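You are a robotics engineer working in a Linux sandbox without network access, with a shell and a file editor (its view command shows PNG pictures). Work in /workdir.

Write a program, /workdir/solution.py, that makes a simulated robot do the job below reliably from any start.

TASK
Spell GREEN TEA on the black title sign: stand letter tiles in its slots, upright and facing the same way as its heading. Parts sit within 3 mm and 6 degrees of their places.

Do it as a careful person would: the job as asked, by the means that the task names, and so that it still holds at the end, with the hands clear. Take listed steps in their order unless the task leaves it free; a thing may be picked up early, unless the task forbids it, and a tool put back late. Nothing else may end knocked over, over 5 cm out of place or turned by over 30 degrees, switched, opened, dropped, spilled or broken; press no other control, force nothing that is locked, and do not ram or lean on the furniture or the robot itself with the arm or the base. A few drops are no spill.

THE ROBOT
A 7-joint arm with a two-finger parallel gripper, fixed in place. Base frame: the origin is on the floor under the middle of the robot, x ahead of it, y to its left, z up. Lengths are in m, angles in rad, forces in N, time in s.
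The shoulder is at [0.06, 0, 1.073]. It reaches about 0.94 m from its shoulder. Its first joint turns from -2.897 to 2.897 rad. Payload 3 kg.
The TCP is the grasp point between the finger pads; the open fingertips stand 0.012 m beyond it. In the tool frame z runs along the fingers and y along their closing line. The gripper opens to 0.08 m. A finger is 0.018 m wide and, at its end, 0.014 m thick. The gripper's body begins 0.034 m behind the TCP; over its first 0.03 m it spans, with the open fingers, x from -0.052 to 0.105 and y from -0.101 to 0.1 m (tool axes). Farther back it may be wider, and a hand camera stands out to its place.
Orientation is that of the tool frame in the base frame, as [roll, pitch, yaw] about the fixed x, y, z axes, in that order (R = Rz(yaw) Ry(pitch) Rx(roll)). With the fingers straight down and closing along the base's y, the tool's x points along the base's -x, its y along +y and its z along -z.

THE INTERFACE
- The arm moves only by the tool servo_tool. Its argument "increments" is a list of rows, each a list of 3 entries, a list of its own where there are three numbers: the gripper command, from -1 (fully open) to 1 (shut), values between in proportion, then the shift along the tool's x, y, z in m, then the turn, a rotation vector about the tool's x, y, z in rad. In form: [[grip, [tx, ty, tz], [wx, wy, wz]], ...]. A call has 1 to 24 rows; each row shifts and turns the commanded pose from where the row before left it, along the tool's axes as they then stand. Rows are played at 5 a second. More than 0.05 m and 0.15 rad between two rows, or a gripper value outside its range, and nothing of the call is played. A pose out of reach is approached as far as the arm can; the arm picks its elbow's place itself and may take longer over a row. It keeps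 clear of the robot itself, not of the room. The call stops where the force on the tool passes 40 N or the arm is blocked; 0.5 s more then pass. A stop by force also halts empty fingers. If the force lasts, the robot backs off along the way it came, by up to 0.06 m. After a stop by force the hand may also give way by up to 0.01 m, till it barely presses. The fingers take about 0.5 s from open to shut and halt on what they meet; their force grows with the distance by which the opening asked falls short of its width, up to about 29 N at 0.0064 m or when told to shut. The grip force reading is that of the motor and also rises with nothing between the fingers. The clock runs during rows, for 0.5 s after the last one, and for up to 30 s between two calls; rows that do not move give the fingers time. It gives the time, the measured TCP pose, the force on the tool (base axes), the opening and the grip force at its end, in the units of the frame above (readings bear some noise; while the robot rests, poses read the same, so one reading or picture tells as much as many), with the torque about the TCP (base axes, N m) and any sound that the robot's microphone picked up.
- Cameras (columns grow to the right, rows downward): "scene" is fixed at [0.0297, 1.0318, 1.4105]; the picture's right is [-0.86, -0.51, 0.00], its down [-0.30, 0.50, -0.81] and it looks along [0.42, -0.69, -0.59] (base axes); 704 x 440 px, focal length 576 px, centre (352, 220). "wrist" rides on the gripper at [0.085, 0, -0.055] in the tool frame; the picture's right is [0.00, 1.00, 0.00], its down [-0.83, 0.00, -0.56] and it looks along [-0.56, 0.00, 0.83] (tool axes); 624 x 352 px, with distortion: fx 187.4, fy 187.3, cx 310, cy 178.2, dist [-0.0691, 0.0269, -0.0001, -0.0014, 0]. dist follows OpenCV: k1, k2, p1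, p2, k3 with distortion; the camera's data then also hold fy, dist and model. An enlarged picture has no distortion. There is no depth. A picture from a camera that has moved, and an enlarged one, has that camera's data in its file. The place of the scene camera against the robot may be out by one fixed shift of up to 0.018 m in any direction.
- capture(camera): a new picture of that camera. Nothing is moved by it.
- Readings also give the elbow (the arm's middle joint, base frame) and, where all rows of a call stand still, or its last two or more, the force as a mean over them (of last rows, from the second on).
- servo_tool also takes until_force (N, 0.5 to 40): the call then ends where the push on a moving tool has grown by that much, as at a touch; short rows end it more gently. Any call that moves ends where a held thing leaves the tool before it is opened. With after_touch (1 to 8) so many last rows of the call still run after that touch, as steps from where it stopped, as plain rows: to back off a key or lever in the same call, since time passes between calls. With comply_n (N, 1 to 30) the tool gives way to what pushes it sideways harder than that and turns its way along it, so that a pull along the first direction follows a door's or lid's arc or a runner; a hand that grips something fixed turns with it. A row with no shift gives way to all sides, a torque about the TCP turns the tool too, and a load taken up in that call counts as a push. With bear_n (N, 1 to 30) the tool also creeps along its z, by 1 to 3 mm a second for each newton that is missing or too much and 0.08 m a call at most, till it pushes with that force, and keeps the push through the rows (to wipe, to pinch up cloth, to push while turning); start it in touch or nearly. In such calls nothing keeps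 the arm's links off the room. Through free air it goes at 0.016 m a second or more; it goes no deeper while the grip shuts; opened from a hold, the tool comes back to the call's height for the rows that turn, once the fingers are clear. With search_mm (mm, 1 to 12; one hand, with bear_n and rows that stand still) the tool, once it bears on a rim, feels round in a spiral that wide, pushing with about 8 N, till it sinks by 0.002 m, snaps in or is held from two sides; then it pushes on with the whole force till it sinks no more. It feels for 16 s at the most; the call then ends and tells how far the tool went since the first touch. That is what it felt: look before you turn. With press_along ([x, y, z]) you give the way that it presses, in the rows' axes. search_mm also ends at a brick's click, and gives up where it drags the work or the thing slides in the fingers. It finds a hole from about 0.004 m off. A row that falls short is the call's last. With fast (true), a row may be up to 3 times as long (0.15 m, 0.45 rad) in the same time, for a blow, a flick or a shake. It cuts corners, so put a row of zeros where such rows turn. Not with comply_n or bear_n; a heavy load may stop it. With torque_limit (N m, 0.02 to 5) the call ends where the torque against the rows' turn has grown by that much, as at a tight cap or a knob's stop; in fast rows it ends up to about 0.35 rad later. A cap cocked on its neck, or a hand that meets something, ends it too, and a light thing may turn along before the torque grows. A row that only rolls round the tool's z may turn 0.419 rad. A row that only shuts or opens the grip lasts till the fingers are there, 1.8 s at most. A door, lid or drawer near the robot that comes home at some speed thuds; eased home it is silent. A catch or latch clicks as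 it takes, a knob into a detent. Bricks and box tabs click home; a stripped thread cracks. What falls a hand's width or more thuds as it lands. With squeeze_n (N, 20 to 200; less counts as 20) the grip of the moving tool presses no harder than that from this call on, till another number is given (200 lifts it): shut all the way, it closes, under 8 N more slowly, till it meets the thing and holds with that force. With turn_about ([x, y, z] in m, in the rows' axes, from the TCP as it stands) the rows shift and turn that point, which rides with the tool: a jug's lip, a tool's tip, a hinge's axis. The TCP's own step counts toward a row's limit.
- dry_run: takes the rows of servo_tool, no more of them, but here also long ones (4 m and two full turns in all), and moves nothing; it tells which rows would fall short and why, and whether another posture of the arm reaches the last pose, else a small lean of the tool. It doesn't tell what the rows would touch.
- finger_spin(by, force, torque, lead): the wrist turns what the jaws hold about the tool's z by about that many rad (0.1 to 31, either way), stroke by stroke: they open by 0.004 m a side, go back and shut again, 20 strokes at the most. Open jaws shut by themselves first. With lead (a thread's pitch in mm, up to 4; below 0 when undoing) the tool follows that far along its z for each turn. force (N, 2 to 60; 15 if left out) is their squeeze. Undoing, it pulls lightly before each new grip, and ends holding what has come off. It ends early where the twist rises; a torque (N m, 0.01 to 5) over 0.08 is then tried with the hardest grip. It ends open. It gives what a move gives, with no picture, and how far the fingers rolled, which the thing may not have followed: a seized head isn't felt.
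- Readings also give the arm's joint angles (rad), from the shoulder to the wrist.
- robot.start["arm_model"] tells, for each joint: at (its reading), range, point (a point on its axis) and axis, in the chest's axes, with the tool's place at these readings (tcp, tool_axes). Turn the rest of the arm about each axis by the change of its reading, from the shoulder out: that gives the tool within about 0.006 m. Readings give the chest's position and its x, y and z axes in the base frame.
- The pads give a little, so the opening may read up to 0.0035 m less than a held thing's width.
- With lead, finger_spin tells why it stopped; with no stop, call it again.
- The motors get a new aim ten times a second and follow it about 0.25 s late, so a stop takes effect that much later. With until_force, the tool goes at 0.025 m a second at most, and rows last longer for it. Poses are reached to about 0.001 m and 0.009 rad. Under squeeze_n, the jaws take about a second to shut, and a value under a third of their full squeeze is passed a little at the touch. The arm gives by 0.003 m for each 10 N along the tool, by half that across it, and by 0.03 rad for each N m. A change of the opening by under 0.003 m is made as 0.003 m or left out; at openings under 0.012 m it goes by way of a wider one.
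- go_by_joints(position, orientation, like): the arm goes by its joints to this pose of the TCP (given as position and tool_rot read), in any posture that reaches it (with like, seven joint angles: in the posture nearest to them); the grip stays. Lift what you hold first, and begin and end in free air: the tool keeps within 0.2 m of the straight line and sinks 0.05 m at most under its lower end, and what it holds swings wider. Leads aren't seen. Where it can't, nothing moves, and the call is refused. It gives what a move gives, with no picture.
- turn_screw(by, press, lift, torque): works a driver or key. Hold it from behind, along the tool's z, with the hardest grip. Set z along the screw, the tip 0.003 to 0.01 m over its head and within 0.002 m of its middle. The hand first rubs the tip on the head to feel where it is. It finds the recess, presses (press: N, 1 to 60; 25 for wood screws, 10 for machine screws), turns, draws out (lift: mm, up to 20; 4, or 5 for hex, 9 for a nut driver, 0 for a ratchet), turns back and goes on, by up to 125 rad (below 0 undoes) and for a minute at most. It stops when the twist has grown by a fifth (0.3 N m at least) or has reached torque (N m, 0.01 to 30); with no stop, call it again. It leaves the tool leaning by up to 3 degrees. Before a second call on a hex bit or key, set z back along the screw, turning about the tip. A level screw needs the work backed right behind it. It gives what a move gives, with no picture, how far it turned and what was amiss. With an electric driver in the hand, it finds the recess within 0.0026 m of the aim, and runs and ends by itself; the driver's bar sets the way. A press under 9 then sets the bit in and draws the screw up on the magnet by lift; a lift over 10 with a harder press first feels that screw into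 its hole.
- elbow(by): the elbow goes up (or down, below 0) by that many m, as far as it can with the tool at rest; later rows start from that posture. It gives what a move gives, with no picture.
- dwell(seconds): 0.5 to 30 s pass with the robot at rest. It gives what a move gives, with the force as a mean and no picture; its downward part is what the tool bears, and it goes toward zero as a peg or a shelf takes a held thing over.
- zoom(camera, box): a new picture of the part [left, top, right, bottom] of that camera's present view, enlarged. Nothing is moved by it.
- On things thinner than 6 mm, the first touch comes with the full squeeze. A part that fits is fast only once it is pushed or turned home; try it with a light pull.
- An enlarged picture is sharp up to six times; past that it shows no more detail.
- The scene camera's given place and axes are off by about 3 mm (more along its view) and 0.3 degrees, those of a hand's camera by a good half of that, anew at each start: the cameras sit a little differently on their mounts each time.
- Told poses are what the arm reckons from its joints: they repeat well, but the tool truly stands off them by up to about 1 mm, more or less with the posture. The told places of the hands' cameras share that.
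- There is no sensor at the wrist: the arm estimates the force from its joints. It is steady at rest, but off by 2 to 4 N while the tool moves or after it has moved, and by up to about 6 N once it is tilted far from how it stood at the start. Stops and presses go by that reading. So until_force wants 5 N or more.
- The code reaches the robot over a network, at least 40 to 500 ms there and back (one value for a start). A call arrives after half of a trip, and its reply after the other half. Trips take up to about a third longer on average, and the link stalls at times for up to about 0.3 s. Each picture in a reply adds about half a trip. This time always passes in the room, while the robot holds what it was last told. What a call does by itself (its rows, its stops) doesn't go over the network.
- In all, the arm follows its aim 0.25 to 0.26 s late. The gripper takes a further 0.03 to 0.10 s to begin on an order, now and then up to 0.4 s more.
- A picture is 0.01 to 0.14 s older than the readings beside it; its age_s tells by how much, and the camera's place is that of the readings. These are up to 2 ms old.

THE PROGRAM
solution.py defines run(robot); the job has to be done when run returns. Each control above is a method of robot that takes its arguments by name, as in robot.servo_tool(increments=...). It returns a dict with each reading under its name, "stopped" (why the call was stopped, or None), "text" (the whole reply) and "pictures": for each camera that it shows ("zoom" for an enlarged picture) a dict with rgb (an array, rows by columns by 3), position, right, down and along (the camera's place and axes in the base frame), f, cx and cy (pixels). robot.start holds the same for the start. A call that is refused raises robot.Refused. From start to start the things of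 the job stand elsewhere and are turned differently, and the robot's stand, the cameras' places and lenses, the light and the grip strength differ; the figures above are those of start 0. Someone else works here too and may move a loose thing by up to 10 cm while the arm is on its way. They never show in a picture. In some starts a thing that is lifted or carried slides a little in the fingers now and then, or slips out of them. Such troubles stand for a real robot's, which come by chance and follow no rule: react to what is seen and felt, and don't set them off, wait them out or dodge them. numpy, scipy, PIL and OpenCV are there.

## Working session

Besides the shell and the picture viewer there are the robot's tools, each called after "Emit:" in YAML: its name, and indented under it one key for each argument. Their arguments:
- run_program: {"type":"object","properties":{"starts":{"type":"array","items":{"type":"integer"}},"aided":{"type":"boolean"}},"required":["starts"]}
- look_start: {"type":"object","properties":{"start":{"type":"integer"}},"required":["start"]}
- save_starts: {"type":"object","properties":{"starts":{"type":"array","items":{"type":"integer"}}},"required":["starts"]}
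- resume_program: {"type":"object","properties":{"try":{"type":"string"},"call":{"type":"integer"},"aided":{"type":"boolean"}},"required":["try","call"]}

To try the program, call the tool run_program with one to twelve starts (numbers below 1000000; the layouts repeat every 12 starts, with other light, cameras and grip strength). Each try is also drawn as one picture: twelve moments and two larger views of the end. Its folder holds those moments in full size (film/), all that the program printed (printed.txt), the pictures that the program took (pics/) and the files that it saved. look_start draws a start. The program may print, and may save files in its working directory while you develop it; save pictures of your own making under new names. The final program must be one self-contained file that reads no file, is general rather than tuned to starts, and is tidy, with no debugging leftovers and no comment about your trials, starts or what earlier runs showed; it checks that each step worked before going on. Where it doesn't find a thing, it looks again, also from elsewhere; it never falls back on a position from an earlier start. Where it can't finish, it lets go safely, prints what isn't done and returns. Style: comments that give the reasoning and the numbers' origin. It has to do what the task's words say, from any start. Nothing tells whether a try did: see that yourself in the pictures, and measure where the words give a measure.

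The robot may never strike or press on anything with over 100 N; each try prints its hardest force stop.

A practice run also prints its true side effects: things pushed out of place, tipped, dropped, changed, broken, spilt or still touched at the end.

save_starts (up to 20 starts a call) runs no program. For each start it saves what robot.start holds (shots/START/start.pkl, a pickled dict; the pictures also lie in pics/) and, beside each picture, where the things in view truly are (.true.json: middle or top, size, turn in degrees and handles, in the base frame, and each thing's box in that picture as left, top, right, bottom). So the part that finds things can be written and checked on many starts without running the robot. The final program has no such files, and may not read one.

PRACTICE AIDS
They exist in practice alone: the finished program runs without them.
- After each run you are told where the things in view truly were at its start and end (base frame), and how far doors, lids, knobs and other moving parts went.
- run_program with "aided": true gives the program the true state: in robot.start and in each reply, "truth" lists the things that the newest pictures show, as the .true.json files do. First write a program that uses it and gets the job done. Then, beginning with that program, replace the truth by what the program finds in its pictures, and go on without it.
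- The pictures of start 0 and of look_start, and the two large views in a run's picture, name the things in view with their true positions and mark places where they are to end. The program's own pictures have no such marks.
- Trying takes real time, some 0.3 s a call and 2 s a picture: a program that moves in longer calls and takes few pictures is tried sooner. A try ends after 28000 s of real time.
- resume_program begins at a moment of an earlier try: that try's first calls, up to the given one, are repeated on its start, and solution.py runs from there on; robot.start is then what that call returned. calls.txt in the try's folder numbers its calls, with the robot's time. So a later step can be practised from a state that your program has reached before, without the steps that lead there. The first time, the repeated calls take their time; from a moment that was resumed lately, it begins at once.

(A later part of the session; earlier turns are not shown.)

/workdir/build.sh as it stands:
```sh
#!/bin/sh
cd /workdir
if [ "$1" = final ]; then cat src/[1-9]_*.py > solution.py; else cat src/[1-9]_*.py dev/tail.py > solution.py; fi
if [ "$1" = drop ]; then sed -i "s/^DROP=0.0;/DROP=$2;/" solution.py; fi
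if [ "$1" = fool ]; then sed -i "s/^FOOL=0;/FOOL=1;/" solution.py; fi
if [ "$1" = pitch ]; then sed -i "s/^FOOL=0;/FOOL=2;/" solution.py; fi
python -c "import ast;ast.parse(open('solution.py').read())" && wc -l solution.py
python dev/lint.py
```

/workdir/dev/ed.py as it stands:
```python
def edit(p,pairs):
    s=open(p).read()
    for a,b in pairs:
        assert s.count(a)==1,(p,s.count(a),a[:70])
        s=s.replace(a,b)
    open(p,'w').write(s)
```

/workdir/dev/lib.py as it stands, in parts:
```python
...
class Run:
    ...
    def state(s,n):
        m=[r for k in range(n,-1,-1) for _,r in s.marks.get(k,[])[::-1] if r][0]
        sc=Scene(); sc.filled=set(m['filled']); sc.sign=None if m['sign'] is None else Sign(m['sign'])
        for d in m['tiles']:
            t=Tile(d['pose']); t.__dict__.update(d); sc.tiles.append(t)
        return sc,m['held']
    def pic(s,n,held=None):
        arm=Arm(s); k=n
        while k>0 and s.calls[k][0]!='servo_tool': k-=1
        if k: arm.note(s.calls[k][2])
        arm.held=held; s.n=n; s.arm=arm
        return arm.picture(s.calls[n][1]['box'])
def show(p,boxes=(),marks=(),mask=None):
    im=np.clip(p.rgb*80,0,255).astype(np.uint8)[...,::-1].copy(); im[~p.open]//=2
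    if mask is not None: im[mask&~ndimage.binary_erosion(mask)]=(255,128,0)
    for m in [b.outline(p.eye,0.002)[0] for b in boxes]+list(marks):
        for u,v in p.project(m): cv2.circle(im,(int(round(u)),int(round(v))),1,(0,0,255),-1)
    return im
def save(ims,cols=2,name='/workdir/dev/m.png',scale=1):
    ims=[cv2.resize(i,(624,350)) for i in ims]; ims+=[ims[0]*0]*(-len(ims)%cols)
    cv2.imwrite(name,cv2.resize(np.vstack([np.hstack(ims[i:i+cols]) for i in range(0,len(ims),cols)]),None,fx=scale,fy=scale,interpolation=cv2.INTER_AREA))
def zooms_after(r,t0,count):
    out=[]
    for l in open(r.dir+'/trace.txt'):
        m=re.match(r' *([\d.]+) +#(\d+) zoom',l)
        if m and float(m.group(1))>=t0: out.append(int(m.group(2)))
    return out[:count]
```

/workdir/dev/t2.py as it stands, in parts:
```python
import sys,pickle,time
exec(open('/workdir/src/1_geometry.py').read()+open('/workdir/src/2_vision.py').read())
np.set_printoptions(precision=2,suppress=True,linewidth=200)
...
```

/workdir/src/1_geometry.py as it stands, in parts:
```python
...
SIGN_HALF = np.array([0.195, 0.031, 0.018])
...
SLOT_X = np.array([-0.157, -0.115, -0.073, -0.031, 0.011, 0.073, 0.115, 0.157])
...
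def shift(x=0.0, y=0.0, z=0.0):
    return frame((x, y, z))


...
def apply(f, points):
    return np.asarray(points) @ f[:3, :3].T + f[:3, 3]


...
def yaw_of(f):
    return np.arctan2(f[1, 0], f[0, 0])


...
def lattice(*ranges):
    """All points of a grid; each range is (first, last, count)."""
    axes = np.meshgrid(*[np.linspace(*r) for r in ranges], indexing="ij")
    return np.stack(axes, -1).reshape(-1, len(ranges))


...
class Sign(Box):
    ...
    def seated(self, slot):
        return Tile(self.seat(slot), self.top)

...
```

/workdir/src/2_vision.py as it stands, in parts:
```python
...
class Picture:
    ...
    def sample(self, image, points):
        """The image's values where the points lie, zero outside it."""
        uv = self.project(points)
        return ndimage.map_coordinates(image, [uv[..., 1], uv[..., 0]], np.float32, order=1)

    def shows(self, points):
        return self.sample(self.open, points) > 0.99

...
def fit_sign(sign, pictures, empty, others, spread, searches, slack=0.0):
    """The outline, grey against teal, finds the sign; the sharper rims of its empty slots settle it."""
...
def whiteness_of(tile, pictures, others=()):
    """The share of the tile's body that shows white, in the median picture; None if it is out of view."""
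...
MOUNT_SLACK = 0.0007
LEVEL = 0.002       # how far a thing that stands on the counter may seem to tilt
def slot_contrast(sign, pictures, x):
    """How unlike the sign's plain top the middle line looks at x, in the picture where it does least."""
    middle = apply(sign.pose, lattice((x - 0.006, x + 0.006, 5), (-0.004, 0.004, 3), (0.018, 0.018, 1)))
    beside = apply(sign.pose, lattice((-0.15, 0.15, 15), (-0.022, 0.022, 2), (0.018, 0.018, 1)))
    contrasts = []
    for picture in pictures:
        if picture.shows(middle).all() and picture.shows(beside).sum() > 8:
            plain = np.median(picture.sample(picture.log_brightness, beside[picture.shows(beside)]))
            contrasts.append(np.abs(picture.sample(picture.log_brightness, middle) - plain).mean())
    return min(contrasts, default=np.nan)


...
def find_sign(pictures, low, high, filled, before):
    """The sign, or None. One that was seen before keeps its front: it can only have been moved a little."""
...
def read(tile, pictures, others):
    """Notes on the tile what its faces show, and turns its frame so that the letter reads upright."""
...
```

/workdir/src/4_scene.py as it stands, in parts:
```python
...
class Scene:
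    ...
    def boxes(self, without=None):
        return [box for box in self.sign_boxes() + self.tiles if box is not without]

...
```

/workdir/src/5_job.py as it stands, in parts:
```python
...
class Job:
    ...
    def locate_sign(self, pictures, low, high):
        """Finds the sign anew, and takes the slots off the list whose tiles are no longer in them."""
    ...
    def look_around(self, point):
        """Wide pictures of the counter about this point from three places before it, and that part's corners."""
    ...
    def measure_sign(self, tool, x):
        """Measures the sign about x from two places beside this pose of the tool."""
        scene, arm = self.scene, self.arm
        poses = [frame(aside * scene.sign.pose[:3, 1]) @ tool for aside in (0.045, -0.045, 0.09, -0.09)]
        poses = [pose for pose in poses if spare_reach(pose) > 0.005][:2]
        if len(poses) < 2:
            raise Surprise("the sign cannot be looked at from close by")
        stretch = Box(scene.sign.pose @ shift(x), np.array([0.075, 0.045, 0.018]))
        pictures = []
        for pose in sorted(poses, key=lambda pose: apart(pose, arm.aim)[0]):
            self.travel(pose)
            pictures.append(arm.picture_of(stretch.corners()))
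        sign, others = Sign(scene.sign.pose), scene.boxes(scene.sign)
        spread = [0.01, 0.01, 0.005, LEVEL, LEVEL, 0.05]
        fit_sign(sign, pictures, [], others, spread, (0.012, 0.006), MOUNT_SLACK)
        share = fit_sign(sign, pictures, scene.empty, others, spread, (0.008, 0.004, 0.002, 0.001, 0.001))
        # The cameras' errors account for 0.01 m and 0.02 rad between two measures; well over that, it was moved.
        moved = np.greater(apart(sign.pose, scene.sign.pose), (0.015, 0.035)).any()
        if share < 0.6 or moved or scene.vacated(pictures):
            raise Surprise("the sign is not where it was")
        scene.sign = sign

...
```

```bash
cd /workdir && grep -v '^ *[0-9.]* *#\|   fit\|^           Tile' runs/024_start11/trace.txt | cut -c1-190 | sed -n 1,110p
```

```text
   0.0       TRUTH letter e tile [0.255, 0.613, 0.829] -148.0 0
   0.0       TRUTH letter e tile [0.78, 0.185, 0.836] -51.0 0
   0.0 > survey
  22.9 > locate_sign [8] [-0.51648124 -0.4745625 ] [1.06614833 1.0063641 ]
  22.9 < locate_sign  (0.6091 0.4708 0.8166 yaw -88.1 tilt 0.1)set()
  22.9 > take_stock [8] [-0.51648124 -0.4745625 ] [1.06614833 1.0063641 ]
  22.9 < take_stock  
  22.9 > slide_sign [997] [0 1]
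  22.9 > measure_sign (0.6091 0.4708 0.9506 yaw -88.1 tilt 0.1) 0.0000
  37.5 < measure_sign  (0.6079 0.4706 0.8166 yaw -88.0 tilt 0.1)
  48.5       TRUTH title sign [0.57, 0.428, 0.82] -88.0 0
  53.3 > look_around [0.56980939 0.43205734 0.81620009]
  60.7 < look_around [[Pic Pic Pic] [0.26980939 0.13205734] [0.86980939 0.73205734]] 
  60.7 > locate_sign [Pic Pic Pic] [0.26980939 0.13205734] [0.86980939 0.73205734]
  60.7 < locate_sign  (0.5704 0.4308 0.8172 yaw -87.9 tilt 0.1)set()
  60.7 < slide_sign True 
  60.7 > work_on 0
  60.7 > inspect Tile[G 0.87 (0.8438 0.1159 0.8331 yaw -51.6 tilt 0.0) up [ 0. -0.  1.] rim 0.816 sc 0.99]
  67.6 < inspect Tile[G 0.92 (0.8380 0.1154 0.8352 yaw -50.3 tilt 0.0) up [ 0. -0.  1.] rim 0.816 sc 1.00] 
  67.6 > take Tile[G 0.92 (0.8380 0.1154 0.8352 yaw -50.3 tilt 0.0) up [ 0. -0.  1.] rim 0.816 sc 1.00] Grip[c 0.00 (0.8380 0.1154 0.8532 yaw -50.3 tilt 0.0) open 0.034 sp 0.020 roll -2.12]
  76.2       TRUTH letter g tile [0.84, 0.113, 0.852] -50.0 0
  76.2 ! FOOL pitch 0 1.0 (0.5704 0.4308 0.8172 yaw -87.9 tilt 0.1) (0.5720 0.3888 0.8171 yaw -87.9 tilt 0.1)
  76.2 > seat 0
  76.2 > measure_sign (0.5661 0.5456 0.9535 yaw -87.9 tilt 0.1) -0.1570
  82.8 < measure_sign  (0.5712 0.3891 0.8161 yaw -87.9 tilt 0.2)
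  82.8 > measure_held
  82.8 < measure_held True [ 1.9   1.23 17.68] [-0.22  0.14 -0.13]
  82.8 > lower_into 0
  95.5       TRUTH letter g tile [0.566, 0.543, 0.851] -87.0 0
  95.5 < lower_into True 
  98.0 > check_seated 0
 100.1 < work_on True 
 100.1 > work_on 1
 100.1 > inspect Tile[R 0.89 (0.3484 0.5721 0.8335 yaw -45.9 tilt 0.0) up [ 0. -0.  1.] rim 0.816 sc 1.00]
 105.4 < inspect Tile[R 0.88 (0.3461 0.5701 0.8354 yaw -41.8 tilt 0.0) up [ 0. -0.  1.] rim 0.816 sc 1.00] 
 105.4 > take Tile[R 0.88 (0.3461 0.5701 0.8354 yaw -41.8 tilt 0.0) up [ 0. -0.  1.] rim 0.816 sc 1.00] Grip[c 0.00 (0.3461 0.5701 0.8534 yaw -41.8 tilt 0.0) open 0.034 sp 0.169 roll -1.31]
 112.9       TRUTH letter r tile [0.348, 0.568, 0.836] -41.0 0
 114.4       TRUTH letter r tile [0.348, 0.567, 0.851] -41.0 0
 114.4 > seat 1
 114.4 > measure_sign (0.5668 0.5039 0.9524 yaw -87.9 tilt 0.2) -0.1150
 119.7 < measure_sign  (0.5711 0.3894 0.8160 yaw -87.8 tilt 0.2)
 119.7 > measure_held
 119.7 < measure_held True [ 1.72  1.2  17.59] [-0.14  0.3  -0.14]
 119.7 > lower_into 1
 132.8       TRUTH letter r tile [0.567, 0.501, 0.851] -87.0 1
 132.8 < lower_into True 
 135.3 > check_seated 1
 137.4 < work_on True 
 137.4 > slide_back
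 137.4 > look_around [0.60787736 0.4705804  0.8166484 ]
 145.8 < look_around [[Pic Pic Pic] [0.30787736 0.1705804 ] [0.90787736 0.7705804 ]] 
 145.8 > locate_sign [Pic Pic Pic] [0.30787736 0.1705804 ] [0.90787736 0.7705804 ]
 145.8 < locate_sign  (0.5704 0.4309 0.8170 yaw -87.9 tilt 0.1){1}
 145.8 > take_stock [Pic Pic Pic] [0.30787736 0.1705804 ] [0.90787736 0.7705804 ]
 145.8 < take_stock  
 145.8 > slide_sign [7] []
 145.8 > measure_sign (0.5704 0.4309 0.9510 yaw -87.9 tilt 0.1) 0.0000
 152.8 < measure_sign  (0.5692 0.4312 0.8163 yaw -87.8 tilt 0.1)
 164.0       TRUTH title sign [0.608, 0.468, 0.823] -88.0 0
 164.0       TRUTH letter g tile [0.604, 0.583, 0.856] -87.0 0
 164.0       TRUTH letter r tile [0.606, 0.542, 0.856] -87.0 0
 166.1       TRUTH letter g tile [0.604, 0.583, 0.851] -87.0 0
 166.1       TRUTH letter r tile [0.605, 0.541, 0.851] -87.0 0
 168.7 > look_around [0.60747225 0.47052305 0.81550018]
 178.8 < look_around [[Pic Pic Pic] [0.30747225 0.17052305] [0.90747225 0.77052305]] 
 178.8 > locate_sign [Pic Pic Pic] [0.30747225 0.17052305] [0.90747225 0.77052305]
 178.8 < locate_sign  (0.6081 0.4709 0.8174 yaw -88.0 tilt 0.1){1}
 178.8 < slide_sign True 
 178.8 > slide_sign [1141] [0]
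 178.8 > measure_sign (0.6081 0.4709 0.9514 yaw -88.0 tilt 0.1) 0.0000
 184.2 < measure_sign  (0.6072 0.4712 0.8162 yaw -87.8 tilt 0.0)
 194.6       TRUTH title sign [0.588, 0.428, 0.819] -88.0 0
 194.6       TRUTH letter g tile [0.584, 0.543, 0.852] -87.0 0
 194.6       TRUTH letter r tile [0.586, 0.501, 0.852] -87.0 0
 199.6 > look_around [0.58903032 0.43143532 0.81560016]
 208.1 < look_around [[Pic Pic Pic] [0.28903032 0.13143532] [0.88903032 0.73143532]] 
 208.1 > locate_sign [Pic Pic Pic] [0.28903032 0.13143532] [0.88903032 0.73143532]
 208.1 < locate_sign  (0.5892 0.4314 0.8173 yaw -87.8 tilt 0.0){1}
 208.1 < slide_sign True 
 208.1 > work_on 0
 208.1 > inspect Tile[None 0.00 (0.2546 0.6174 0.8266 yaw 31.8 tilt 0.0) up [-0. -0.  1.] rim 0.800 sc 0.96]
 218.3 < inspect Tile[E 0.93 (0.2530 0.6134 0.8281 yaw -146.1 tilt 0.0) up [-0.  0.  1.] rim 0.800 sc 1.00] 
 218.3 < work_on True 
 218.3 > work_on 0
 218.3 > inspect Tile[None 0.00 (0.8126 0.1524 0.8345 yaw 129.2 tilt 0.0) up [-0.  0.  1.] rim 0.816 sc 0.94]
 226.6 < inspect Tile[L 0.96 (0.8084 0.1519 0.8349 yaw -47.4 tilt 0.0) up [ 0. -0.  1.] rim 0.816 sc 1.00] 
 226.6 < work_on True 
 226.6 > work_on 0
 226.6 > inspect Tile[F 0.75 (0.7830 0.1889 0.8333 yaw -50.6 tilt 0.0) up [ 0. -0.  1.] rim 0.816 sc 1.00]
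 231.0 < inspect Tile[E 0.92 (0.7782 0.1884 0.8350 yaw -49.4 tilt 0.0) up [ 0. -0.  1.] rim 0.816 sc 0.99] 
 231.0 < work_on True 
 231.0 > work_on 0
 231.0 > inspect Tile[M 0.84 (0.3348 0.4775 0.8362 yaw -46.8 tilt 0.0) up [-0. -0.  1.] rim 0.816 sc 0.95]
 237.8 < inspect Tile[M 0.82 (0.3263 0.4834 0.8348 yaw -42.7 tilt 0.0) up [ 0. -0.  1.] rim 0.816 sc 1.00] 
 237.8 < work_on True 
 237.8 > work_on 0
 237.8 > inspect Tile[S 0.86 (0.3143 0.6037 0.8321 yaw -44.6 tilt 0.0) up [-0.  0.  1.] rim 0.816 sc 0.91]
 242.8 < inspect Tile[S 0.94 (0.3127 0.6034 0.8349 yaw -42.0 tilt 0.0) up [ 0. -0.  1.] rim 0.816 sc 1.00] 
 242.8 < work_on True 
 242.8 > work_on 0
 242.8 > inspect Tile[E 0.86 (0.2939 0.5177 0.8354 yaw -45.0 tilt 0.0) up [-0.  0.  1.] rim 0.816 sc 1.00]
 247.6 < inspect Tile[E 0.88 (0.2931 0.5163 0.8349 yaw -41.7 tilt 0.0) up [-0. -0.  1.] rim 0.816 sc 1.00] 
 247.6 < work_on True 
 247.6 > work_on 0
 247.6 > inspect Tile[A 0.91 (0.7239 0.1406 0.8343 yaw -51.3 tilt 0.0) up [ 0. -0.  1.] rim 0.816 sc 1.00]
 257.0 < inspect Tile[A 0.88 (0.7198 0.1402 0.8344 yaw -47.2 tilt 0.0) up [-0. -0.  1.] rim 0.816 sc 1.00] 
 257.0 < work_on True 
 257.0 > work_on 0
 257.0 > inspect Tile[T 0.93 (0.2606 0.5513 0.8344 yaw -45.6 tilt 0.0) up [ 0. -0.  1.] rim 0.816 sc 0.99]
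 264.4 < inspect Tile[T 0.99 (0.2594 0.5496 0.8347 yaw -42.8 tilt 0.0) up [ 0. -0.  1.] rim 0.816 sc 1.00] 
```

```bash
cd /workdir && ls dev && ls runs | sed 's/_start.*//' | uniq -c | tail -8 && ls runs/024_start11 && ls runs/024_start11/pics | head -5 && grep -l "log.pkl" dev/*.py | head -20
```

```text
a.png
a.py
b.png
base.py
crops.pkl
ed.py
exp_hand.py
exp_looks.py
fallen.pkl
held.py
judge.py
lib.py
lint.py
looks.py
m.png
m2.png
mont.py
replay.py
scene0.png
scene1.png
slips.py
stats.py
sum.sh
t1.py
t10.py
t11.py
t12.py
t13.py
t14.py
t15.py
t16.py
t17.py
t2.py
t3.py
t4.py
t5.py
t6.py
t7.py
t8.py
t9.py
tail.py
truth0.pkl
truth1.pkl
truth10.pkl
truth11.pkl
truth2.pkl
truth3.pkl
truth4.pkl
truth5.pkl
truth6.pkl
truth7.pkl
truth8.pkl
truth9.pkl
u.py
v.py
w.png
wrist0.png
wrist1.png
      4 017
      4 018
      3 019
     12 020
     12 021
      5 022
      3 023
      3 024
calls.txt
film
film.png
log.pkl
pics
printed.txt
solution.py
trace.txt
000_scene.json
000_scene.png
000_wrist.json
000_wrist.png
002_zoom.json
dev/lib.py
dev/stats.py
dev/t1.py
dev/t2.py
dev/t4.py
dev/t5.py
dev/t6.py
dev/tail.py
```

```bash
cd /workdir && cat dev/lib.py && cat dev/replay.py && cat dev/t17.py | head -40 && nproc
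```

```text
import sys,pickle,time,glob,re,os
from PIL import Image
exec(''.join(open(f).read() for f in sorted(glob.glob('/workdir/src/[1-9]_*.py'))))
np.set_printoptions(precision=2,suppress=True,linewidth=200)
class Run:
    Refused=KeyError
    def __init__(s,name):
        s.dir='/workdir/runs/'+name; s.log=pickle.load(open(s.dir+'/log.pkl','rb')); s.calls={}; s.marks={}
        files=sorted(glob.glob(s.dir+'/pics/*_zoom.png'),key=lambda f:int(os.path.basename(f).split('_')[0])); n=0; k=0; s.file={}
        for name,kw,rep in s.log[1:]:
            if name=='mark': s.marks.setdefault(n,[]).append((kw,rep)); continue
            n+=1; s.calls[n]=(name,kw,rep)
            if name=='zoom': s.file[n]=files[k] if k<len(files) else None; k+=1
        s.start=s.log[0][2]
    def zoom(s,camera,box):
        rep=s.calls[s.n][2]; z=dict(rep['pictures']['zoom']); z['rgb']=np.array(Image.open(s.file[s.n]).convert('RGB')); return {'pictures':{'zoom':z}}
    def state(s,n):
        m=[r for k in range(n,-1,-1) for _,r in s.marks.get(k,[])[::-1] if r][0]
        sc=Scene(); sc.filled=set(m['filled']); sc.sign=None if m['sign'] is None else Sign(m['sign'])
        for d in m['tiles']:
            t=Tile(d['pose']); t.__dict__.update(d); sc.tiles.append(t)
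        return sc,m['held']
    def pic(s,n,held=None):
        arm=Arm(s); k=n
        while k>0 and s.calls[k][0]!='servo_tool': k-=1
        if k: arm.note(s.calls[k][2])
        arm.held=held; s.n=n; s.arm=arm
        return arm.picture(s.calls[n][1]['box'])
def show(p,boxes=(),marks=(),mask=None):
    im=np.clip(p.rgb*80,0,255).astype(np.uint8)[...,::-1].copy(); im[~p.open]//=2
    if mask is not None: im[mask&~ndimage.binary_erosion(mask)]=(255,128,0)
    for m in [b.outline(p.eye,0.002)[0] for b in boxes]+list(marks):
        for u,v in p.project(m): cv2.circle(im,(int(round(u)),int(round(v))),1,(0,0,255),-1)
    return im
def save(ims,cols=2,name='/workdir/dev/m.png',scale=1):
    ims=[cv2.resize(i,(624,350)) for i in ims]; ims+=[ims[0]*0]*(-len(ims)%cols)
    cv2.imwrite(name,cv2.resize(np.vstack([np.hstack(ims[i:i+cols]) for i in range(0,len(ims),cols)]),None,fx=scale,fy=scale,interpolation=cv2.INTER_AREA))
def zooms_after(r,t0,count):
    out=[]
    for l in open(r.dir+'/trace.txt'):
        m=re.match(r' *([\d.]+) +#(\d+) zoom',l)
        if m and float(m.group(1))>=t0: out.append(int(m.group(2)))
    return out[:count]
exec(open('/workdir/dev/lib.py').read())
class Done(BaseException): pass
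class Replay:
    """gives the logged replies in order, up to call `last`"""
    Refused=KeyError
    def __init__(s,name,last): s.r=Run(name); s.start=s.r.start; s.n=0; s.last=last
    def __getattr__(s,name):
        def call(**kw):
            s.n+=1
            if s.n>s.last: raise Done()
            f,k,rep=s.r.calls[s.n]
            if f!=name: print('diverged',s.n,f,name); raise Done()
            if f=='zoom': s.r.n=s.n; return s.r.zoom(**kw)
            return rep
        return call
def replay(name,t0):
    r=Run(name); last=max(int(m.group(2)) for m in (re.match(r' *([\d.]+) +#(\d+) ',l) for l in open(r.dir+'/trace.txt')) if m and float(m.group(1))<=t0)
    j=Job(Replay(name,last))
    try: j.work()
    except Done: pass
    return j
exec(open('/workdir/dev/lib.py').read())
_fs=fit_sign; SH=[]
def fit_sign(s,*a):
    x=_fs(s,*a); SH.extend([(x,s.centre.copy())]*(len(a[4])==2)); return x
O=[]
for name in sys.argv[1:]:
    r=Run(name); cur=[]; 
    for l in open(r.dir+'/trace.txt'):
        if re.search('> (survey|look_around)',l): cur=[]
        m=re.search(r'#(\d+) zoom',l)
        if m: cur.append(int(m.group(1)))
        m=re.search(r'> locate_sign .*\[ *([-\d.e]+) +([-\d.e]+) *\] \[ *([-\d.e]+) +([-\d.e]+) *\]',l)
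        if m:
            v=np.array(list(map(float,m.groups()))); st=[x for k,x in r.marks[cur[-1]] if k=='locate_sign'][0]
            P=[r.pic(n,st['held']) for n in cur]; SH.clear(); before=None if st['sign'] is None else Sign(st['sign'])
            if before is not None and len(O)%2: before=Sign(before.pose@shift(0.042))
            s=find_sign(P,v[:2],v[2:],st['filled'],before)
            if s is None: print('NONE',name,l[:8],[round(float(x),2) for x,_ in SH]); continue
            err=0 if before is None else apart(s.pose,st['sign'])
            best=max(x for x,c in SH); second=max([x for x,c in SH if np.linalg.norm(c-s.centre)>0.01],default=0)
            O.append((best,second,best-second))
            if before is not None and (err[0]>0.008 or err[1]>0.05) or best-second<0.05 or best<0.8: print(name,l[:8],len(st['filled']),np.round(1000*np.array(err)),[(round(float(x),2),(1000*(c-st['sign'][:3,3])).round().tolist()) for x,c in SH] if before else '','%.2f %.2f'%(best,second))
print(len(O),np.percentile(O,[0,10,50,100],axis=0).T.tolist())
2
```

```bash
cd /workdir && cat > dev/t18.py <<'EOF'
exec(open('/workdir/dev/lib.py').read())
def contrast(sign,pictures,x):
    middle = apply(sign.pose, lattice((x - 0.006, x + 0.006, 5), (-0.004, 0.004, 3), (0.018, 0.018, 1)))
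    beside = apply(sign.pose, lattice((-0.18, 0.18, 37), (-0.022, 0.022, 2), (0.018, 0.018, 1)))
    cs = []
    for picture in pictures:
        if picture.shows(middle).all() and picture.shows(beside).sum() > 8:
            plain = np.median(picture.sample(picture.log_brightness, beside[picture.shows(beside)]))
            cs.append(np.abs(picture.sample(picture.log_brightness, middle) - plain).mean())
    return min(cs, default=np.nan)
O=[]
for name in sys.argv[1:]:
    r=Run(name); cur=None
    for l in open(r.dir+'/trace.txt'):
        m=re.search(r'> measure_sign .*\) (\S+)',l)
        if m: cur=[]; x=float(m.group(1))
        m=re.search(r'#(\d+) zoom',l)
        if m and cur is not None: cur.append(int(m.group(1)))
        if '! measure_sign' in l: cur=None
        if '< measure_sign' in l:
            if abs(abs(x)-0.157)<1e-3:
                sc,held=r.state(cur[0]-1)
                P=[r.pic(n,held) for n in cur]
                sign=Sign(sc.sign.pose); others=sc.boxes(sc.sign); spread=[0.01,0.01,0.005,LEVEL,LEVEL,0.05]
                fit_sign(sign,P,[],others,spread,(0.012,0.006),MOUNT_SLACK); fit_sign(sign,P,sc.empty,others,spread,(0.008,0.004,0.002,0.001,0.001))
                e=np.sign(x); wrong=Sign(sign.pose@shift(-e*0.042))
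                row=(contrast(sign,P,e*0.186),contrast(sign,P,x),contrast(wrong,P,e*0.186),contrast(wrong,P,x))
                O.append(row); print(name,x,len(sc.filled),np.round(row,2),flush=True)
            cur=None
print(np.nanpercentile(O,[0,10,50,90,100],axis=0), np.isnan(O).sum(0), len(O))
EOF
(python dev/t18.py $(cd runs; ls -d 020_*) > /tmp/a.txt 2>&1 & python dev/t18.py $(cd runs; ls -d 021_*) > /tmp/b.txt 2>&1; wait); cat /tmp/a.txt /tmp/b.txt
```

```text
020_start36 -0.157 0 [0.15 0.81 0.74 0.7 ]
020_start36 0.157 7 [0.08 0.66 0.51 0.23]
020_start37 0.157 0 [0.04 0.84 0.68 0.69]
020_start37 -0.157 7 [0.05 0.8  0.69 0.44]
020_start38 -0.157 0 [0.13 0.82 0.71 0.7 ]
020_start38 0.157 7 [0.02 0.95 0.82 0.94]
020_start39 0.157 0 [0.08 0.98 0.78 0.81]
020_start39 -0.157 7 [0.02 0.94 0.72 1.04]
020_start40 -0.157 0 [0.13 0.92 0.8  0.77]
020_start40 0.157 7 [0.08 0.69 0.52 0.13]
020_start41 0.157 0 [0.09 1.13 0.88 0.88]
020_start41 -0.157 7 [0.05 1.09 0.72 0.54]
020_start42 0.157 0 [0.16 0.92 1.19 1.04]
020_start42 -0.157 5 [0.11 0.37 1.14 0.48]
020_start43 -0.157 0 [0.08 1.05 0.91 1.04]
020_start43 0.157 7 [0.06 0.74 0.81 0.62]
020_start44 -0.157 0 [0.02 1.02 1.5  1.03]
020_start44 0.157 7 [0.05 0.85 0.4  0.27]
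020_start45 0.157 0 [0.1  0.92 0.78 0.81]
020_start45 -0.157 7 [0.02 1.23 0.77 0.46]
020_start46 -0.157 0 [0.1  1.06 0.95 1.  ]
020_start46 0.157 7 [0.02 1.04 0.61 0.4 ]
020_start47 -0.157 0 [0.16 0.85 0.79 0.74]
020_start47 0.157 7 [0.19 0.87 0.75 0.86]
[[0.02 0.37 0.4  0.13]
 [0.02 0.7  0.54 0.31]
 [0.08 0.92 0.77 0.72]
 [0.16 1.08 1.08 1.04]
 [0.19 1.23 1.5  1.04]] [0 0 0 0] 24
021_start48 -0.157 0 [0.14 0.79 0.72 0.66]
021_start48 0.157 5 [0.13 0.62 0.72 1.  ]
021_start49 0.157 0 [0.08 0.91 0.78 0.79]
021_start49 -0.157 7 [0.03 0.88 0.82 0.95]
021_start50 -0.157 0 [0.2  0.77 0.74 0.64]
021_start50 0.157 7 [0.05 0.93 0.89 0.77]
021_start51 0.157 0 [0.07 0.91 0.79 0.81]
021_start51 -0.157 7 [0.05 0.91 0.57 0.97]
021_start52 -0.157 0 [0.16 0.79 0.74 0.65]
021_start52 0.157 7 [0.12 0.57 0.54 0.43]
021_start53 0.157 0 [0.08 1.08 0.88 0.83]
021_start53 -0.157 7 [0.06 1.12 0.65 0.34]
021_start54 0.157 0 [0.18 1.   1.42 1.12]
021_start54 -0.157 5 [0.12 0.3  1.13 0.39]
021_start55 -0.157 0 [0.15 0.84 0.81 0.76]
021_start55 0.157 7 [0.07 0.65 0.83 0.6 ]
021_start56 -0.157 0 [0.03 0.76 0.88 0.93]
021_start56 0.157 7 [0.04 1.02 0.57 0.49]
021_start57 0.157 0 [0.06 0.89 0.73 0.76]
021_start57 -0.157 7 [0.07 1.07 0.62 0.28]
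021_start58 -0.157 0 [0.12 1.11 0.93 1.04]
021_start58 0.157 7 [0.02 1.03 0.55 0.43]
021_start59 -0.157 0 [0.16 0.82 0.76 0.72]
021_start59 0.157 7 [0.17 0.81 0.74 0.82]
[[0.02 0.3  0.54 0.28]
 [0.03 0.63 0.57 0.4 ]
 [0.08 0.89 0.75 0.76]
 [0.17 1.08 0.92 0.99]
 [0.2  1.12 1.42 1.12]] [0 0 0 0] 24
```

```bash
cd /workdir && cat > /tmp/e.py <<'EOF'
exec(open('dev/ed.py').read())
edit('src/2_vision.py',[("lattice((-0.15, 0.15, 15), (-0.022, 0.022, 2), (0.018, 0.018, 1))","lattice((-0.18, 0.18, 37), (-0.022, 0.022, 2), (0.018, 0.018, 1))")])
edit('src/5_job.py',[
("""        # The cameras' errors account for""","""        # The slots repeat, so the fit also holds if the sign was moved along itself by their pitch. Within the row the
        # seated tiles give that away. At an end a slot then shows, with a contrast of 0.7, where the top is plain.
        if abs(x) > 0.15 and slot_contrast(sign, pictures, np.sign(x) * (SIGN_HALF[0] - 0.009)) > 0.35:
            self.locate_sign(*self.look_around(sign.centre))
        # The cameras' errors account for""")])
EOF
python /tmp/e.py && cat > dev/t19.py <<'EOF'
exec(open('/workdir/dev/lib.py').read())
for name in sys.argv[1:]:
    r=Run(name); cur=[]
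    for l in open(r.dir+'/trace.txt'):
        m=re.search(r'#(\d+) zoom',l)
        if m: cur.append(int(m.group(1)))
        m=re.search(r'> locate_sign .*\[ *([-\d.e]+) +([-\d.e]+) *\] \[ *([-\d.e]+) +([-\d.e]+) *\]',l)
        if m:
            v=np.array(list(map(float,m.groups()))); P=[r.pic(n,None) for n in cur]; s=find_sign(P,v[:2],v[2:],set(),None)
        m=re.search(r'< locate_sign .*yaw (\S+)',l)
        if m:
            print(name,m.group(1),s and '%.1f evidence %.2f'%(np.degrees(yaw_of(s.pose)),slot_contrast(s,P,-0.04)-slot_contrast(s,P,0.04)),flush=True); break
EOF
(python dev/t19.py $(cd runs; ls -d 020_*) > /tmp/a.txt 2>&1 & python dev/t19.py $(cd runs; ls -d 021_*) > /tmp/b.txt 2>&1; wait); cat /tmp/a.txt /tmp/b.txt; ./build.sh pitch
```

```text
020_start36 -78.7 -78.7 evidence 0.92
020_start37 98.3 98.3 evidence 0.82
020_start38 -121.9 -121.9 evidence 0.92
020_start39 77.2 77.2 evidence 0.61
020_start40 -73.7 -73.7 evidence 1.02
020_start41 43.7 43.7 evidence 0.63
020_start42 -34.6 -34.6 evidence 0.78
020_start43 -159.3 -159.3 evidence 0.94
020_start44 -179.0 -179.0 evidence 1.00
020_start45 52.9 52.9 evidence 0.60
020_start46 -142.5 -142.5 evidence 0.98
020_start47 -88.0 -88.0 evidence 0.53
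021_start48 -78.6 -78.6 evidence 0.93
021_start49 98.4 98.4 evidence 0.79
021_start50 -122.0 -122.0 evidence 0.85
021_start51 77.1 77.1 evidence 0.65
021_start52 -73.7 -73.7 evidence 0.93
021_start53 43.6 43.6 evidence 0.73
021_start54 -34.3 -34.3 evidence 0.88
021_start55 -159.5 -159.5 evidence 0.99
021_start56 -179.1 -179.1 evidence 1.11
021_start57 52.8 52.8 evidence 0.64
021_start58 -142.2 -142.2 evidence 0.99
021_start59 -88.5 -88.5 evidence 0.94
1900 solution.py
unknown attribute __name__ 1890
unknown attribute __dict__ 1835
unknown attribute _replace 1882
```

Emit:
run_program:
  starts: [11,9,2]
  aided: true

```text
start 11: the program ran to its end; ended at 588 s after 378 calls; force stops 0; side effects: none; picture: runs/025_start11/film.png
truly, at the start (base frame, m): title sign middle [0.609, 0.467, 0.818], turned -88.0 degrees; letter g tile middle [0.84, 0.113, 0.836], turned -51.0 degrees; letter r tile middle [0.348, 0.568, 0.836], turned -45.0 degrees; letter e tile middle [0.294, 0.514, 0.836], turned -45.0 degrees; letter e tile middle [0.255, 0.613, 0.829], turned -148.0 degrees; letter n tile middle [0.781, 0.065, 0.836], turned -51.0 degrees; letter t tile middle [0.261, 0.547, 0.836], turned -45.0 degrees; letter e tile middle [0.78, 0.185, 0.836], turned -51.0 degrees; letter a tile middle [0.721, 0.137, 0.836], turned -51.0 degrees; letter m tile middle [0.327, 0.481, 0.836], turned -45.0 degrees; letter s tile middle [0.315, 0.601, 0.836], turned -45.0 degrees; oak letter rack middle [0.321, 0.541, 0.808], turned -45.0 degrees; bottle cap middle [0.39, 0.763, 0.916], turned -35.0 degrees; bitters bottle middle [0.39, 0.763, 0.865], turned -35.0 degrees
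truly, at the end (base frame, m): title sign middle [0.609, 0.467, 0.818], turned -88.0 degrees; letter g tile middle [0.604, 0.624, 0.851], turned -89.0 degrees; letter r tile middle [0.606, 0.583, 0.851], turned -87.0 degrees; letter e tile middle [0.607, 0.54, 0.851], turned -89.0 degrees; letter e tile middle [0.608, 0.499, 0.851], turned -88.0 degrees; letter n tile middle [0.61, 0.457, 0.851], turned -88.0 degrees; letter t tile middle [0.611, 0.395, 0.851], turned -88.0 degrees; letter e tile middle [0.613, 0.353, 0.851], turned -88.0 degrees; letter a tile middle [0.614, 0.311, 0.851], turned -87.0 degrees; letter m tile middle [0.328, 0.481, 0.836], turned -44.0 degrees; oak letter rack middle [0.321, 0.541, 0.808], turned -44.0 degrees; letter s tile middle [0.314, 0.601, 0.836], turned -44.0 degrees
Looking again: the sign is not where it was.
Looking again: the sign is not where it was.
Looking again: the tile did not go into its slot.
GREEN TEA stands on the sign.
clock 588 cpu 30 calls 493

start 9: the program ran to its end; ended at 941 s after 541 calls; force stops 0; side effects: none; picture: runs/025_start9/film.png
truly, at the start (base frame, m): title sign middle [0.476, 0.627, 0.818], turned 53.0 degrees; letter g tile middle [0.786, 0.262, 0.836], turned -65.0 degrees; letter r tile middle [0.302, 0.757, 0.836], turned -28.0 degrees; letter e tile middle [0.266, 0.69, 0.836], turned -28.0 degrees; letter e tile middle [0.344, 0.735, 0.836], turned -28.0 degrees; letter n tile middle [0.717, 0.23, 0.836], turned -65.0 degrees; letter t tile middle [0.225, 0.713, 0.836], turned -28.0 degrees; letter e tile middle [0.747, 0.347, 0.836], turned -65.0 degrees; letter a tile middle [0.678, 0.315, 0.836], turned -65.0 degrees
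truly, at the end (base frame, m): title sign middle [0.477, 0.627, 0.818], turned 52.0 degrees; letter g tile middle [0.552, 0.451, 0.829], turned -47.0 degrees; letter r tile middle [0.38, 0.503, 0.851], turned 52.0 degrees; letter e tile middle [0.406, 0.536, 0.851], turned 52.0 degrees; letter e tile middle [0.547, 0.718, 0.851], turned 52.0 degrees; letter n tile middle [0.483, 0.636, 0.851], turned 52.0 degrees; letter t tile middle [0.521, 0.685, 0.851], turned 52.0 degrees; letter e tile middle [0.458, 0.603, 0.851], turned 52.0 degrees; letter a tile middle [0.573, 0.751, 0.851], turned 52.0 degrees; letter k tile middle [0.698, 0.272, 0.836], turned -65.0 degrees
truly, parts that move: middle toy truck wheel turns from 0 (shut) to 360 (open) degrees: -0 at the start, -0 to -0 on the way, -0 at the end
Looking again: the sign is not where it was.
Looking again: the sign cannot be looked at from close by.
Looking again: the sign is not where it was.
Looking again: the sign is not where it was.
Looking again: the sign is not where it was.
Looking again: the sign is not where it was.
Looking again: the sign is not where it was.
Looking again: the sign is not where it was.
Looking again: the sign is not where it was.
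Looking again: the sign is not where it was.
Looking again: the sign is not where it was.
Looking again: the sign is not where it was.
Looking again: the sign is not where it was.
Looking again: the sign is not where it was.
Looking again: the sign is not where it was.
Not done: no tile in slot 1 (G), slot 3 (E)
clock 940 cpu 28 calls 705

start 2: the program ran to its end; ended at 638 s after 391 calls; force stops 0; side effects: none; picture: runs/025_start2/film.png
truly, at the start (base frame, m): title sign middle [0.712, 0.446, 0.818], turned -122.0 degrees; letter g tile middle [0.863, 0.282, 0.836], turned -43.0 degrees; letter r tile middle [0.392, 0.714, 0.836], turned -66.0 degrees; letter e tile middle [0.323, 0.683, 0.836], turned -66.0 degrees; letter e tile middle [0.411, 0.672, 0.836], turned -66.0 degrees; letter n tile middle [0.812, 0.227, 0.836], turned -43.0 degrees; letter t tile middle [0.303, 0.726, 0.836], turned -66.0 degrees; letter e tile middle [0.795, 0.346, 0.836], turned -43.0 degrees; letter a tile middle [0.743, 0.291, 0.836], turned -43.0 degrees
truly, at the end (base frame, m): title sign middle [0.709, 0.447, 0.818], turned -121.0 degrees; letter g tile middle [0.79, 0.582, 0.851], turned -121.0 degrees; letter r tile middle [0.768, 0.546, 0.851], turned -121.0 degrees; letter e tile middle [0.746, 0.51, 0.851], turned -121.0 degrees; letter e tile middle [0.725, 0.474, 0.851], turned -121.0 degrees; letter n tile middle [0.703, 0.438, 0.851], turned -121.0 degrees; letter t tile middle [0.671, 0.385, 0.851], turned -121.0 degrees; letter e tile middle [0.649, 0.349, 0.851], turned -121.0 degrees; letter a tile middle [0.627, 0.314, 0.851], turned -121.0 degrees; letter k tile middle [0.777, 0.258, 0.836], turned -43.0 degrees
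Looking again: the sign is not where it was.
Looking again: the sign is not where it was.
Looking again: the tile did not go into its slot.
GREEN TEA stands on the sign.
clock 638 cpu 24 calls 510
```

```bash
cd /workdir && grep -E 'FOOL|! |> seat|> lower_into|< lower_into|< measure_sign|< locate_sign|> slide|> survey|put_aside' runs/025_start9/trace.txt | cut -c1-150 | sed -n 1,75p
```

```text
   0.0 > survey
  22.8 < locate_sign  (0.4785 0.6290 0.8154 yaw 52.8 tilt 0.2)set()
  22.8 > slide_sign [196] [5 6 7]
  37.2 < measure_sign  (0.4777 0.6284 0.8164 yaw 52.9 tilt 0.2)
  69.8 < locate_sign  (0.4194 0.5898 0.8163 yaw 1.8 tilt 0.1)set()
  86.1 ! FOOL pitch 7 -1.0 (0.4194 0.5898 0.8163 yaw 1.8 tilt 0.1) (0.3774 0.5885 0.8164 yaw 1.8 tilt 0.1)
  86.1 > seat 7
 101.9 < locate_sign  (0.4192 0.5898 0.8164 yaw 1.7 tilt 0.1)set()
 101.9 ! measure_sign the sign is not where it was
 101.9 ! seat the sign is not where it was
 101.9 ! work_on the sign is not where it was
 109.2 < locate_sign  (0.4193 0.5901 0.8160 yaw 1.7 tilt 0.1)set()
 109.2 > seat 7
 116.5 < measure_sign  (0.4158 0.5899 0.8156 yaw 1.8 tilt 0.1)
 116.5 > lower_into 7
 127.5 < lower_into True 
 158.3 > seat 6
 163.8 < measure_sign  (0.4166 0.5898 0.8164 yaw 1.9 tilt 0.1)
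 163.8 > lower_into 6
 173.0 < lower_into True 
 208.4 > seat 5
 215.4 < measure_sign  (0.4162 0.5898 0.8162 yaw 1.9 tilt 0.1)
 215.4 > lower_into 5
 224.8 < lower_into True 
 230.1 > slide_back
 240.5 < locate_sign  (0.4192 0.5901 0.8163 yaw 1.9 tilt 0.1){5, 6, 7}
 240.5 > slide_sign [19] []
 247.8 < measure_sign  (0.4187 0.5886 0.8160 yaw 1.9 tilt 0.1)
 280.0 < locate_sign  (0.4783 0.6287 0.8165 yaw 52.4 tilt 0.1){5, 6, 7}
 305.2 ! FOOL pitch 4 1 (0.4783 0.6287 0.8165 yaw 52.4 tilt 0.1) (0.5039 0.6620 0.8166 yaw 52.4 tilt 0.1)
 305.2 > seat 4
 305.2 ! measure_sign the sign cannot be looked at from close by
 305.2 ! seat the sign cannot be looked at from close by
 305.2 ! work_on the sign cannot be looked at from close by
 313.8 < locate_sign  (0.4785 0.6287 0.8163 yaw 52.4 tilt 0.1){5, 6, 7}
 313.8 > seat 4
 325.7 < measure_sign  (0.4749 0.6272 0.8159 yaw 52.4 tilt 0.1)
 325.7 > lower_into 4
 335.0 < lower_into True 
 363.6 > seat 3
 370.9 < measure_sign  (0.4782 0.6288 0.8163 yaw 52.5 tilt 0.1)
 370.9 > lower_into 3
 381.8 < lower_into True 
 409.5 ! FOOL pitch 2 -1 (0.4782 0.6288 0.8163 yaw 52.5 tilt 0.1) (0.4527 0.5955 0.8162 yaw 52.5 tilt 0.1)
 409.5 > seat 2
 418.1 < measure_sign  (0.4495 0.5941 0.8161 yaw 52.4 tilt 0.1)
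 418.1 > lower_into 2
 428.6 < lower_into True 
 461.6 > seat 1
 469.5 < measure_sign  (0.4491 0.5942 0.8157 yaw 52.3 tilt 0.1)
 469.5 > lower_into 1
 479.3 < lower_into True 
 513.5 > seat 0
 523.3 ! measure_sign the sign is not where it was
 523.3 ! seat the sign is not where it was
 523.3 ! work_on the sign is not where it was
 536.1 < locate_sign  (0.4783 0.6290 0.8182 yaw 52.3 tilt 0.0){1, 3, 4, 5, 6, 7}
 536.1 > seat 0
 561.0 < locate_sign  (0.4782 0.6290 0.8163 yaw 52.3 tilt 0.0){1, 3, 4, 5, 6, 7}
 561.0 ! measure_sign the sign is not where it was
 561.0 ! seat the sign is not where it was
 568.7 < locate_sign  (0.4782 0.6288 0.8168 yaw 52.3 tilt 0.0){1, 3, 4, 5, 6, 7}
 568.7 > seat 0
 594.0 < locate_sign  (0.4783 0.6288 0.8165 yaw 52.3 tilt 0.1){1, 3, 4, 5, 6, 7}
 594.0 ! measure_sign the sign is not where it was
 594.0 ! seat the sign is not where it was
 601.9 < locate_sign  (0.4781 0.6287 0.8169 yaw 52.4 tilt 0.1){1, 3, 4, 5, 6, 7}
 601.9 > seat 0
 627.2 < locate_sign  (0.4785 0.6290 0.8168 yaw 52.2 tilt 0.1){1, 3, 4, 5, 6, 7}
 627.2 ! measure_sign the sign is not where it was
 627.2 ! seat the sign is not where it was
 635.2 < locate_sign  (0.4780 0.6288 0.8167 yaw 52.4 tilt 0.1){1, 3, 4, 5, 6, 7}
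 635.2 > seat 0
 660.4 < locate_sign  (0.4782 0.6287 0.8165 yaw 52.3 tilt 0.1){1, 3, 4, 5, 6, 7}
 660.4 ! measure_sign the sign is not where it was
```

```bash
cd /workdir && cat > dev/t20.py <<'EOF'
exec(open('/workdir/dev/lib.py').read())
def foot(sign,pictures,slot):
    pts=apply(sign.pose, lattice((SLOT_X[slot]-0.012,SLOT_X[slot]+0.012,7),(-0.004,0.004,3),(0.018,0.018,1)))
    return max((p.sample(p.tile,pts[p.shows(pts)]).mean() for p in pictures if p.shows(pts).mean()>0.3),default=np.nan)
O=[]
for name in sys.argv[1:]:
    r=Run(name); cur=None
    for l in open(r.dir+'/trace.txt'):
        m=re.search(r'> measure_sign .*\) (\S+)',l)
        if m: cur=[]; x=float(m.group(1))
        m=re.search(r'#(\d+) zoom',l)
        if m and cur is not None: cur.append(int(m.group(1)))
        if '! measure_sign' in l: cur=None
        if '< measure_sign' in l:
            sc,held=r.state(cur[0]-1); k=np.abs(SLOT_X-x).argmin()
            near=[s for s in sc.filled if abs(s-k)==1]
            if held is not None and near and len(cur)==2:
                P=[r.pic(n,held) for n in cur]
                sign=Sign(sc.sign.pose); others=sc.boxes(sc.sign); spread=[0.01,0.01,0.005,LEVEL,LEVEL,0.05]
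                fit_sign(sign,P,[],others,spread,(0.012,0.006),MOUNT_SLACK); fit_sign(sign,P,sc.empty,others,spread,(0.008,0.004,0.002,0.001,0.001))
                nn=lambda v: np.nan if v is None else v
                # the slot being filled is empty and has a tile beside it, as a wrongly believed neighbour would
                row=(foot(sign,P,near[0]),foot(sign,P,k),nn(whiteness_of(sign.seated(near[0]),P)),nn(whiteness_of(sign.seated(k),P)))
                O.append(row)
                if not row[0]>0.8 or not row[1]<0.2: print(name,k,near,np.round(row,2),flush=True)
            cur=None
print(np.nanpercentile(O,[0,5,50,95,100],axis=0), np.isnan(O).sum(0), len(O))
if len(sys.argv)>9:
    r=Run('025_start9'); ns=zooms_after(r,409.5,2); sc,held=r.state(ns[0]-1); P=[r.pic(n,held) for n in ns]
    print('the failing case: foot',foot(sc.sign,P,3),'body',whiteness_of(sc.sign.seated(3),P))
EOF
(python dev/t20.py $(cd runs; ls -d 020_*) > /tmp/a.txt 2>&1 & python dev/t20.py $(cd runs; ls -d 021_*) > /tmp/b.txt 2>&1; wait); cat /tmp/a.txt /tmp/b.txt
```

```text
020_start36 7 [6] [1.   1.   1.   0.94]
020_start39 6 [7] [1. 1. 1. 1.]
020_start40 7 [6] [1.   1.   1.   0.94]
020_start41 4 [5] [1. 1. 1. 1.]
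020_start41 0 [1] [1. 1. 1. 1.]
020_start45 4 [5] [1. 1. 1. 1.]
020_start46 6 [5] [1.   1.   1.   0.81]
[[1.   0.   1.   0.  ]
 [1.   0.   1.   0.05]
 [1.   0.   1.   0.16]
 [1.   1.   1.   0.94]
 [1.   1.   1.   1.  ]] [0 0 6 0] 86
the failing case: foot 1.0 body 1.0
021_start51 6 [7] [1. 1. 1. 1.]
021_start53 5 [6] [1. 1. 1. 1.]
021_start57 4 [5] [1. 1. 1. 1.]
021_start58 6 [5] [1.   1.   1.   0.89]
[[1.   0.   1.   0.  ]
 [1.   0.   1.   0.  ]
 [1.   0.   1.   0.16]
 [1.   0.14 1.   0.65]
 [1.   1.   1.   1.  ]] [0 0 7 0] 81
the failing case: foot 1.0 body 1.0
```

```bash
cd /workdir && cat > dev/u.py <<'EOF'
exec(open('/workdir/dev/lib.py').read())
r=Run('025_start9'); ns=zooms_after(r,409.5,2); sc,held=r.state(ns[0]-1); P=[r.pic(n,held) for n in ns]
ims=[show(p,[sc.sign.seated(3)],mask=p.tile) for p in P]
for p in P: print(p.counter.mean(), np.median(p.rgb.reshape(-1,3),axis=0), p.tile.mean())
save(ims)
EOF
python dev/u.py
```

```text
0.7007051282051282 [0.68 1.03 1.04] 0.2205128205128205
0.637985347985348 [0.68 1.03 1.03] 0.18252747252747253
```

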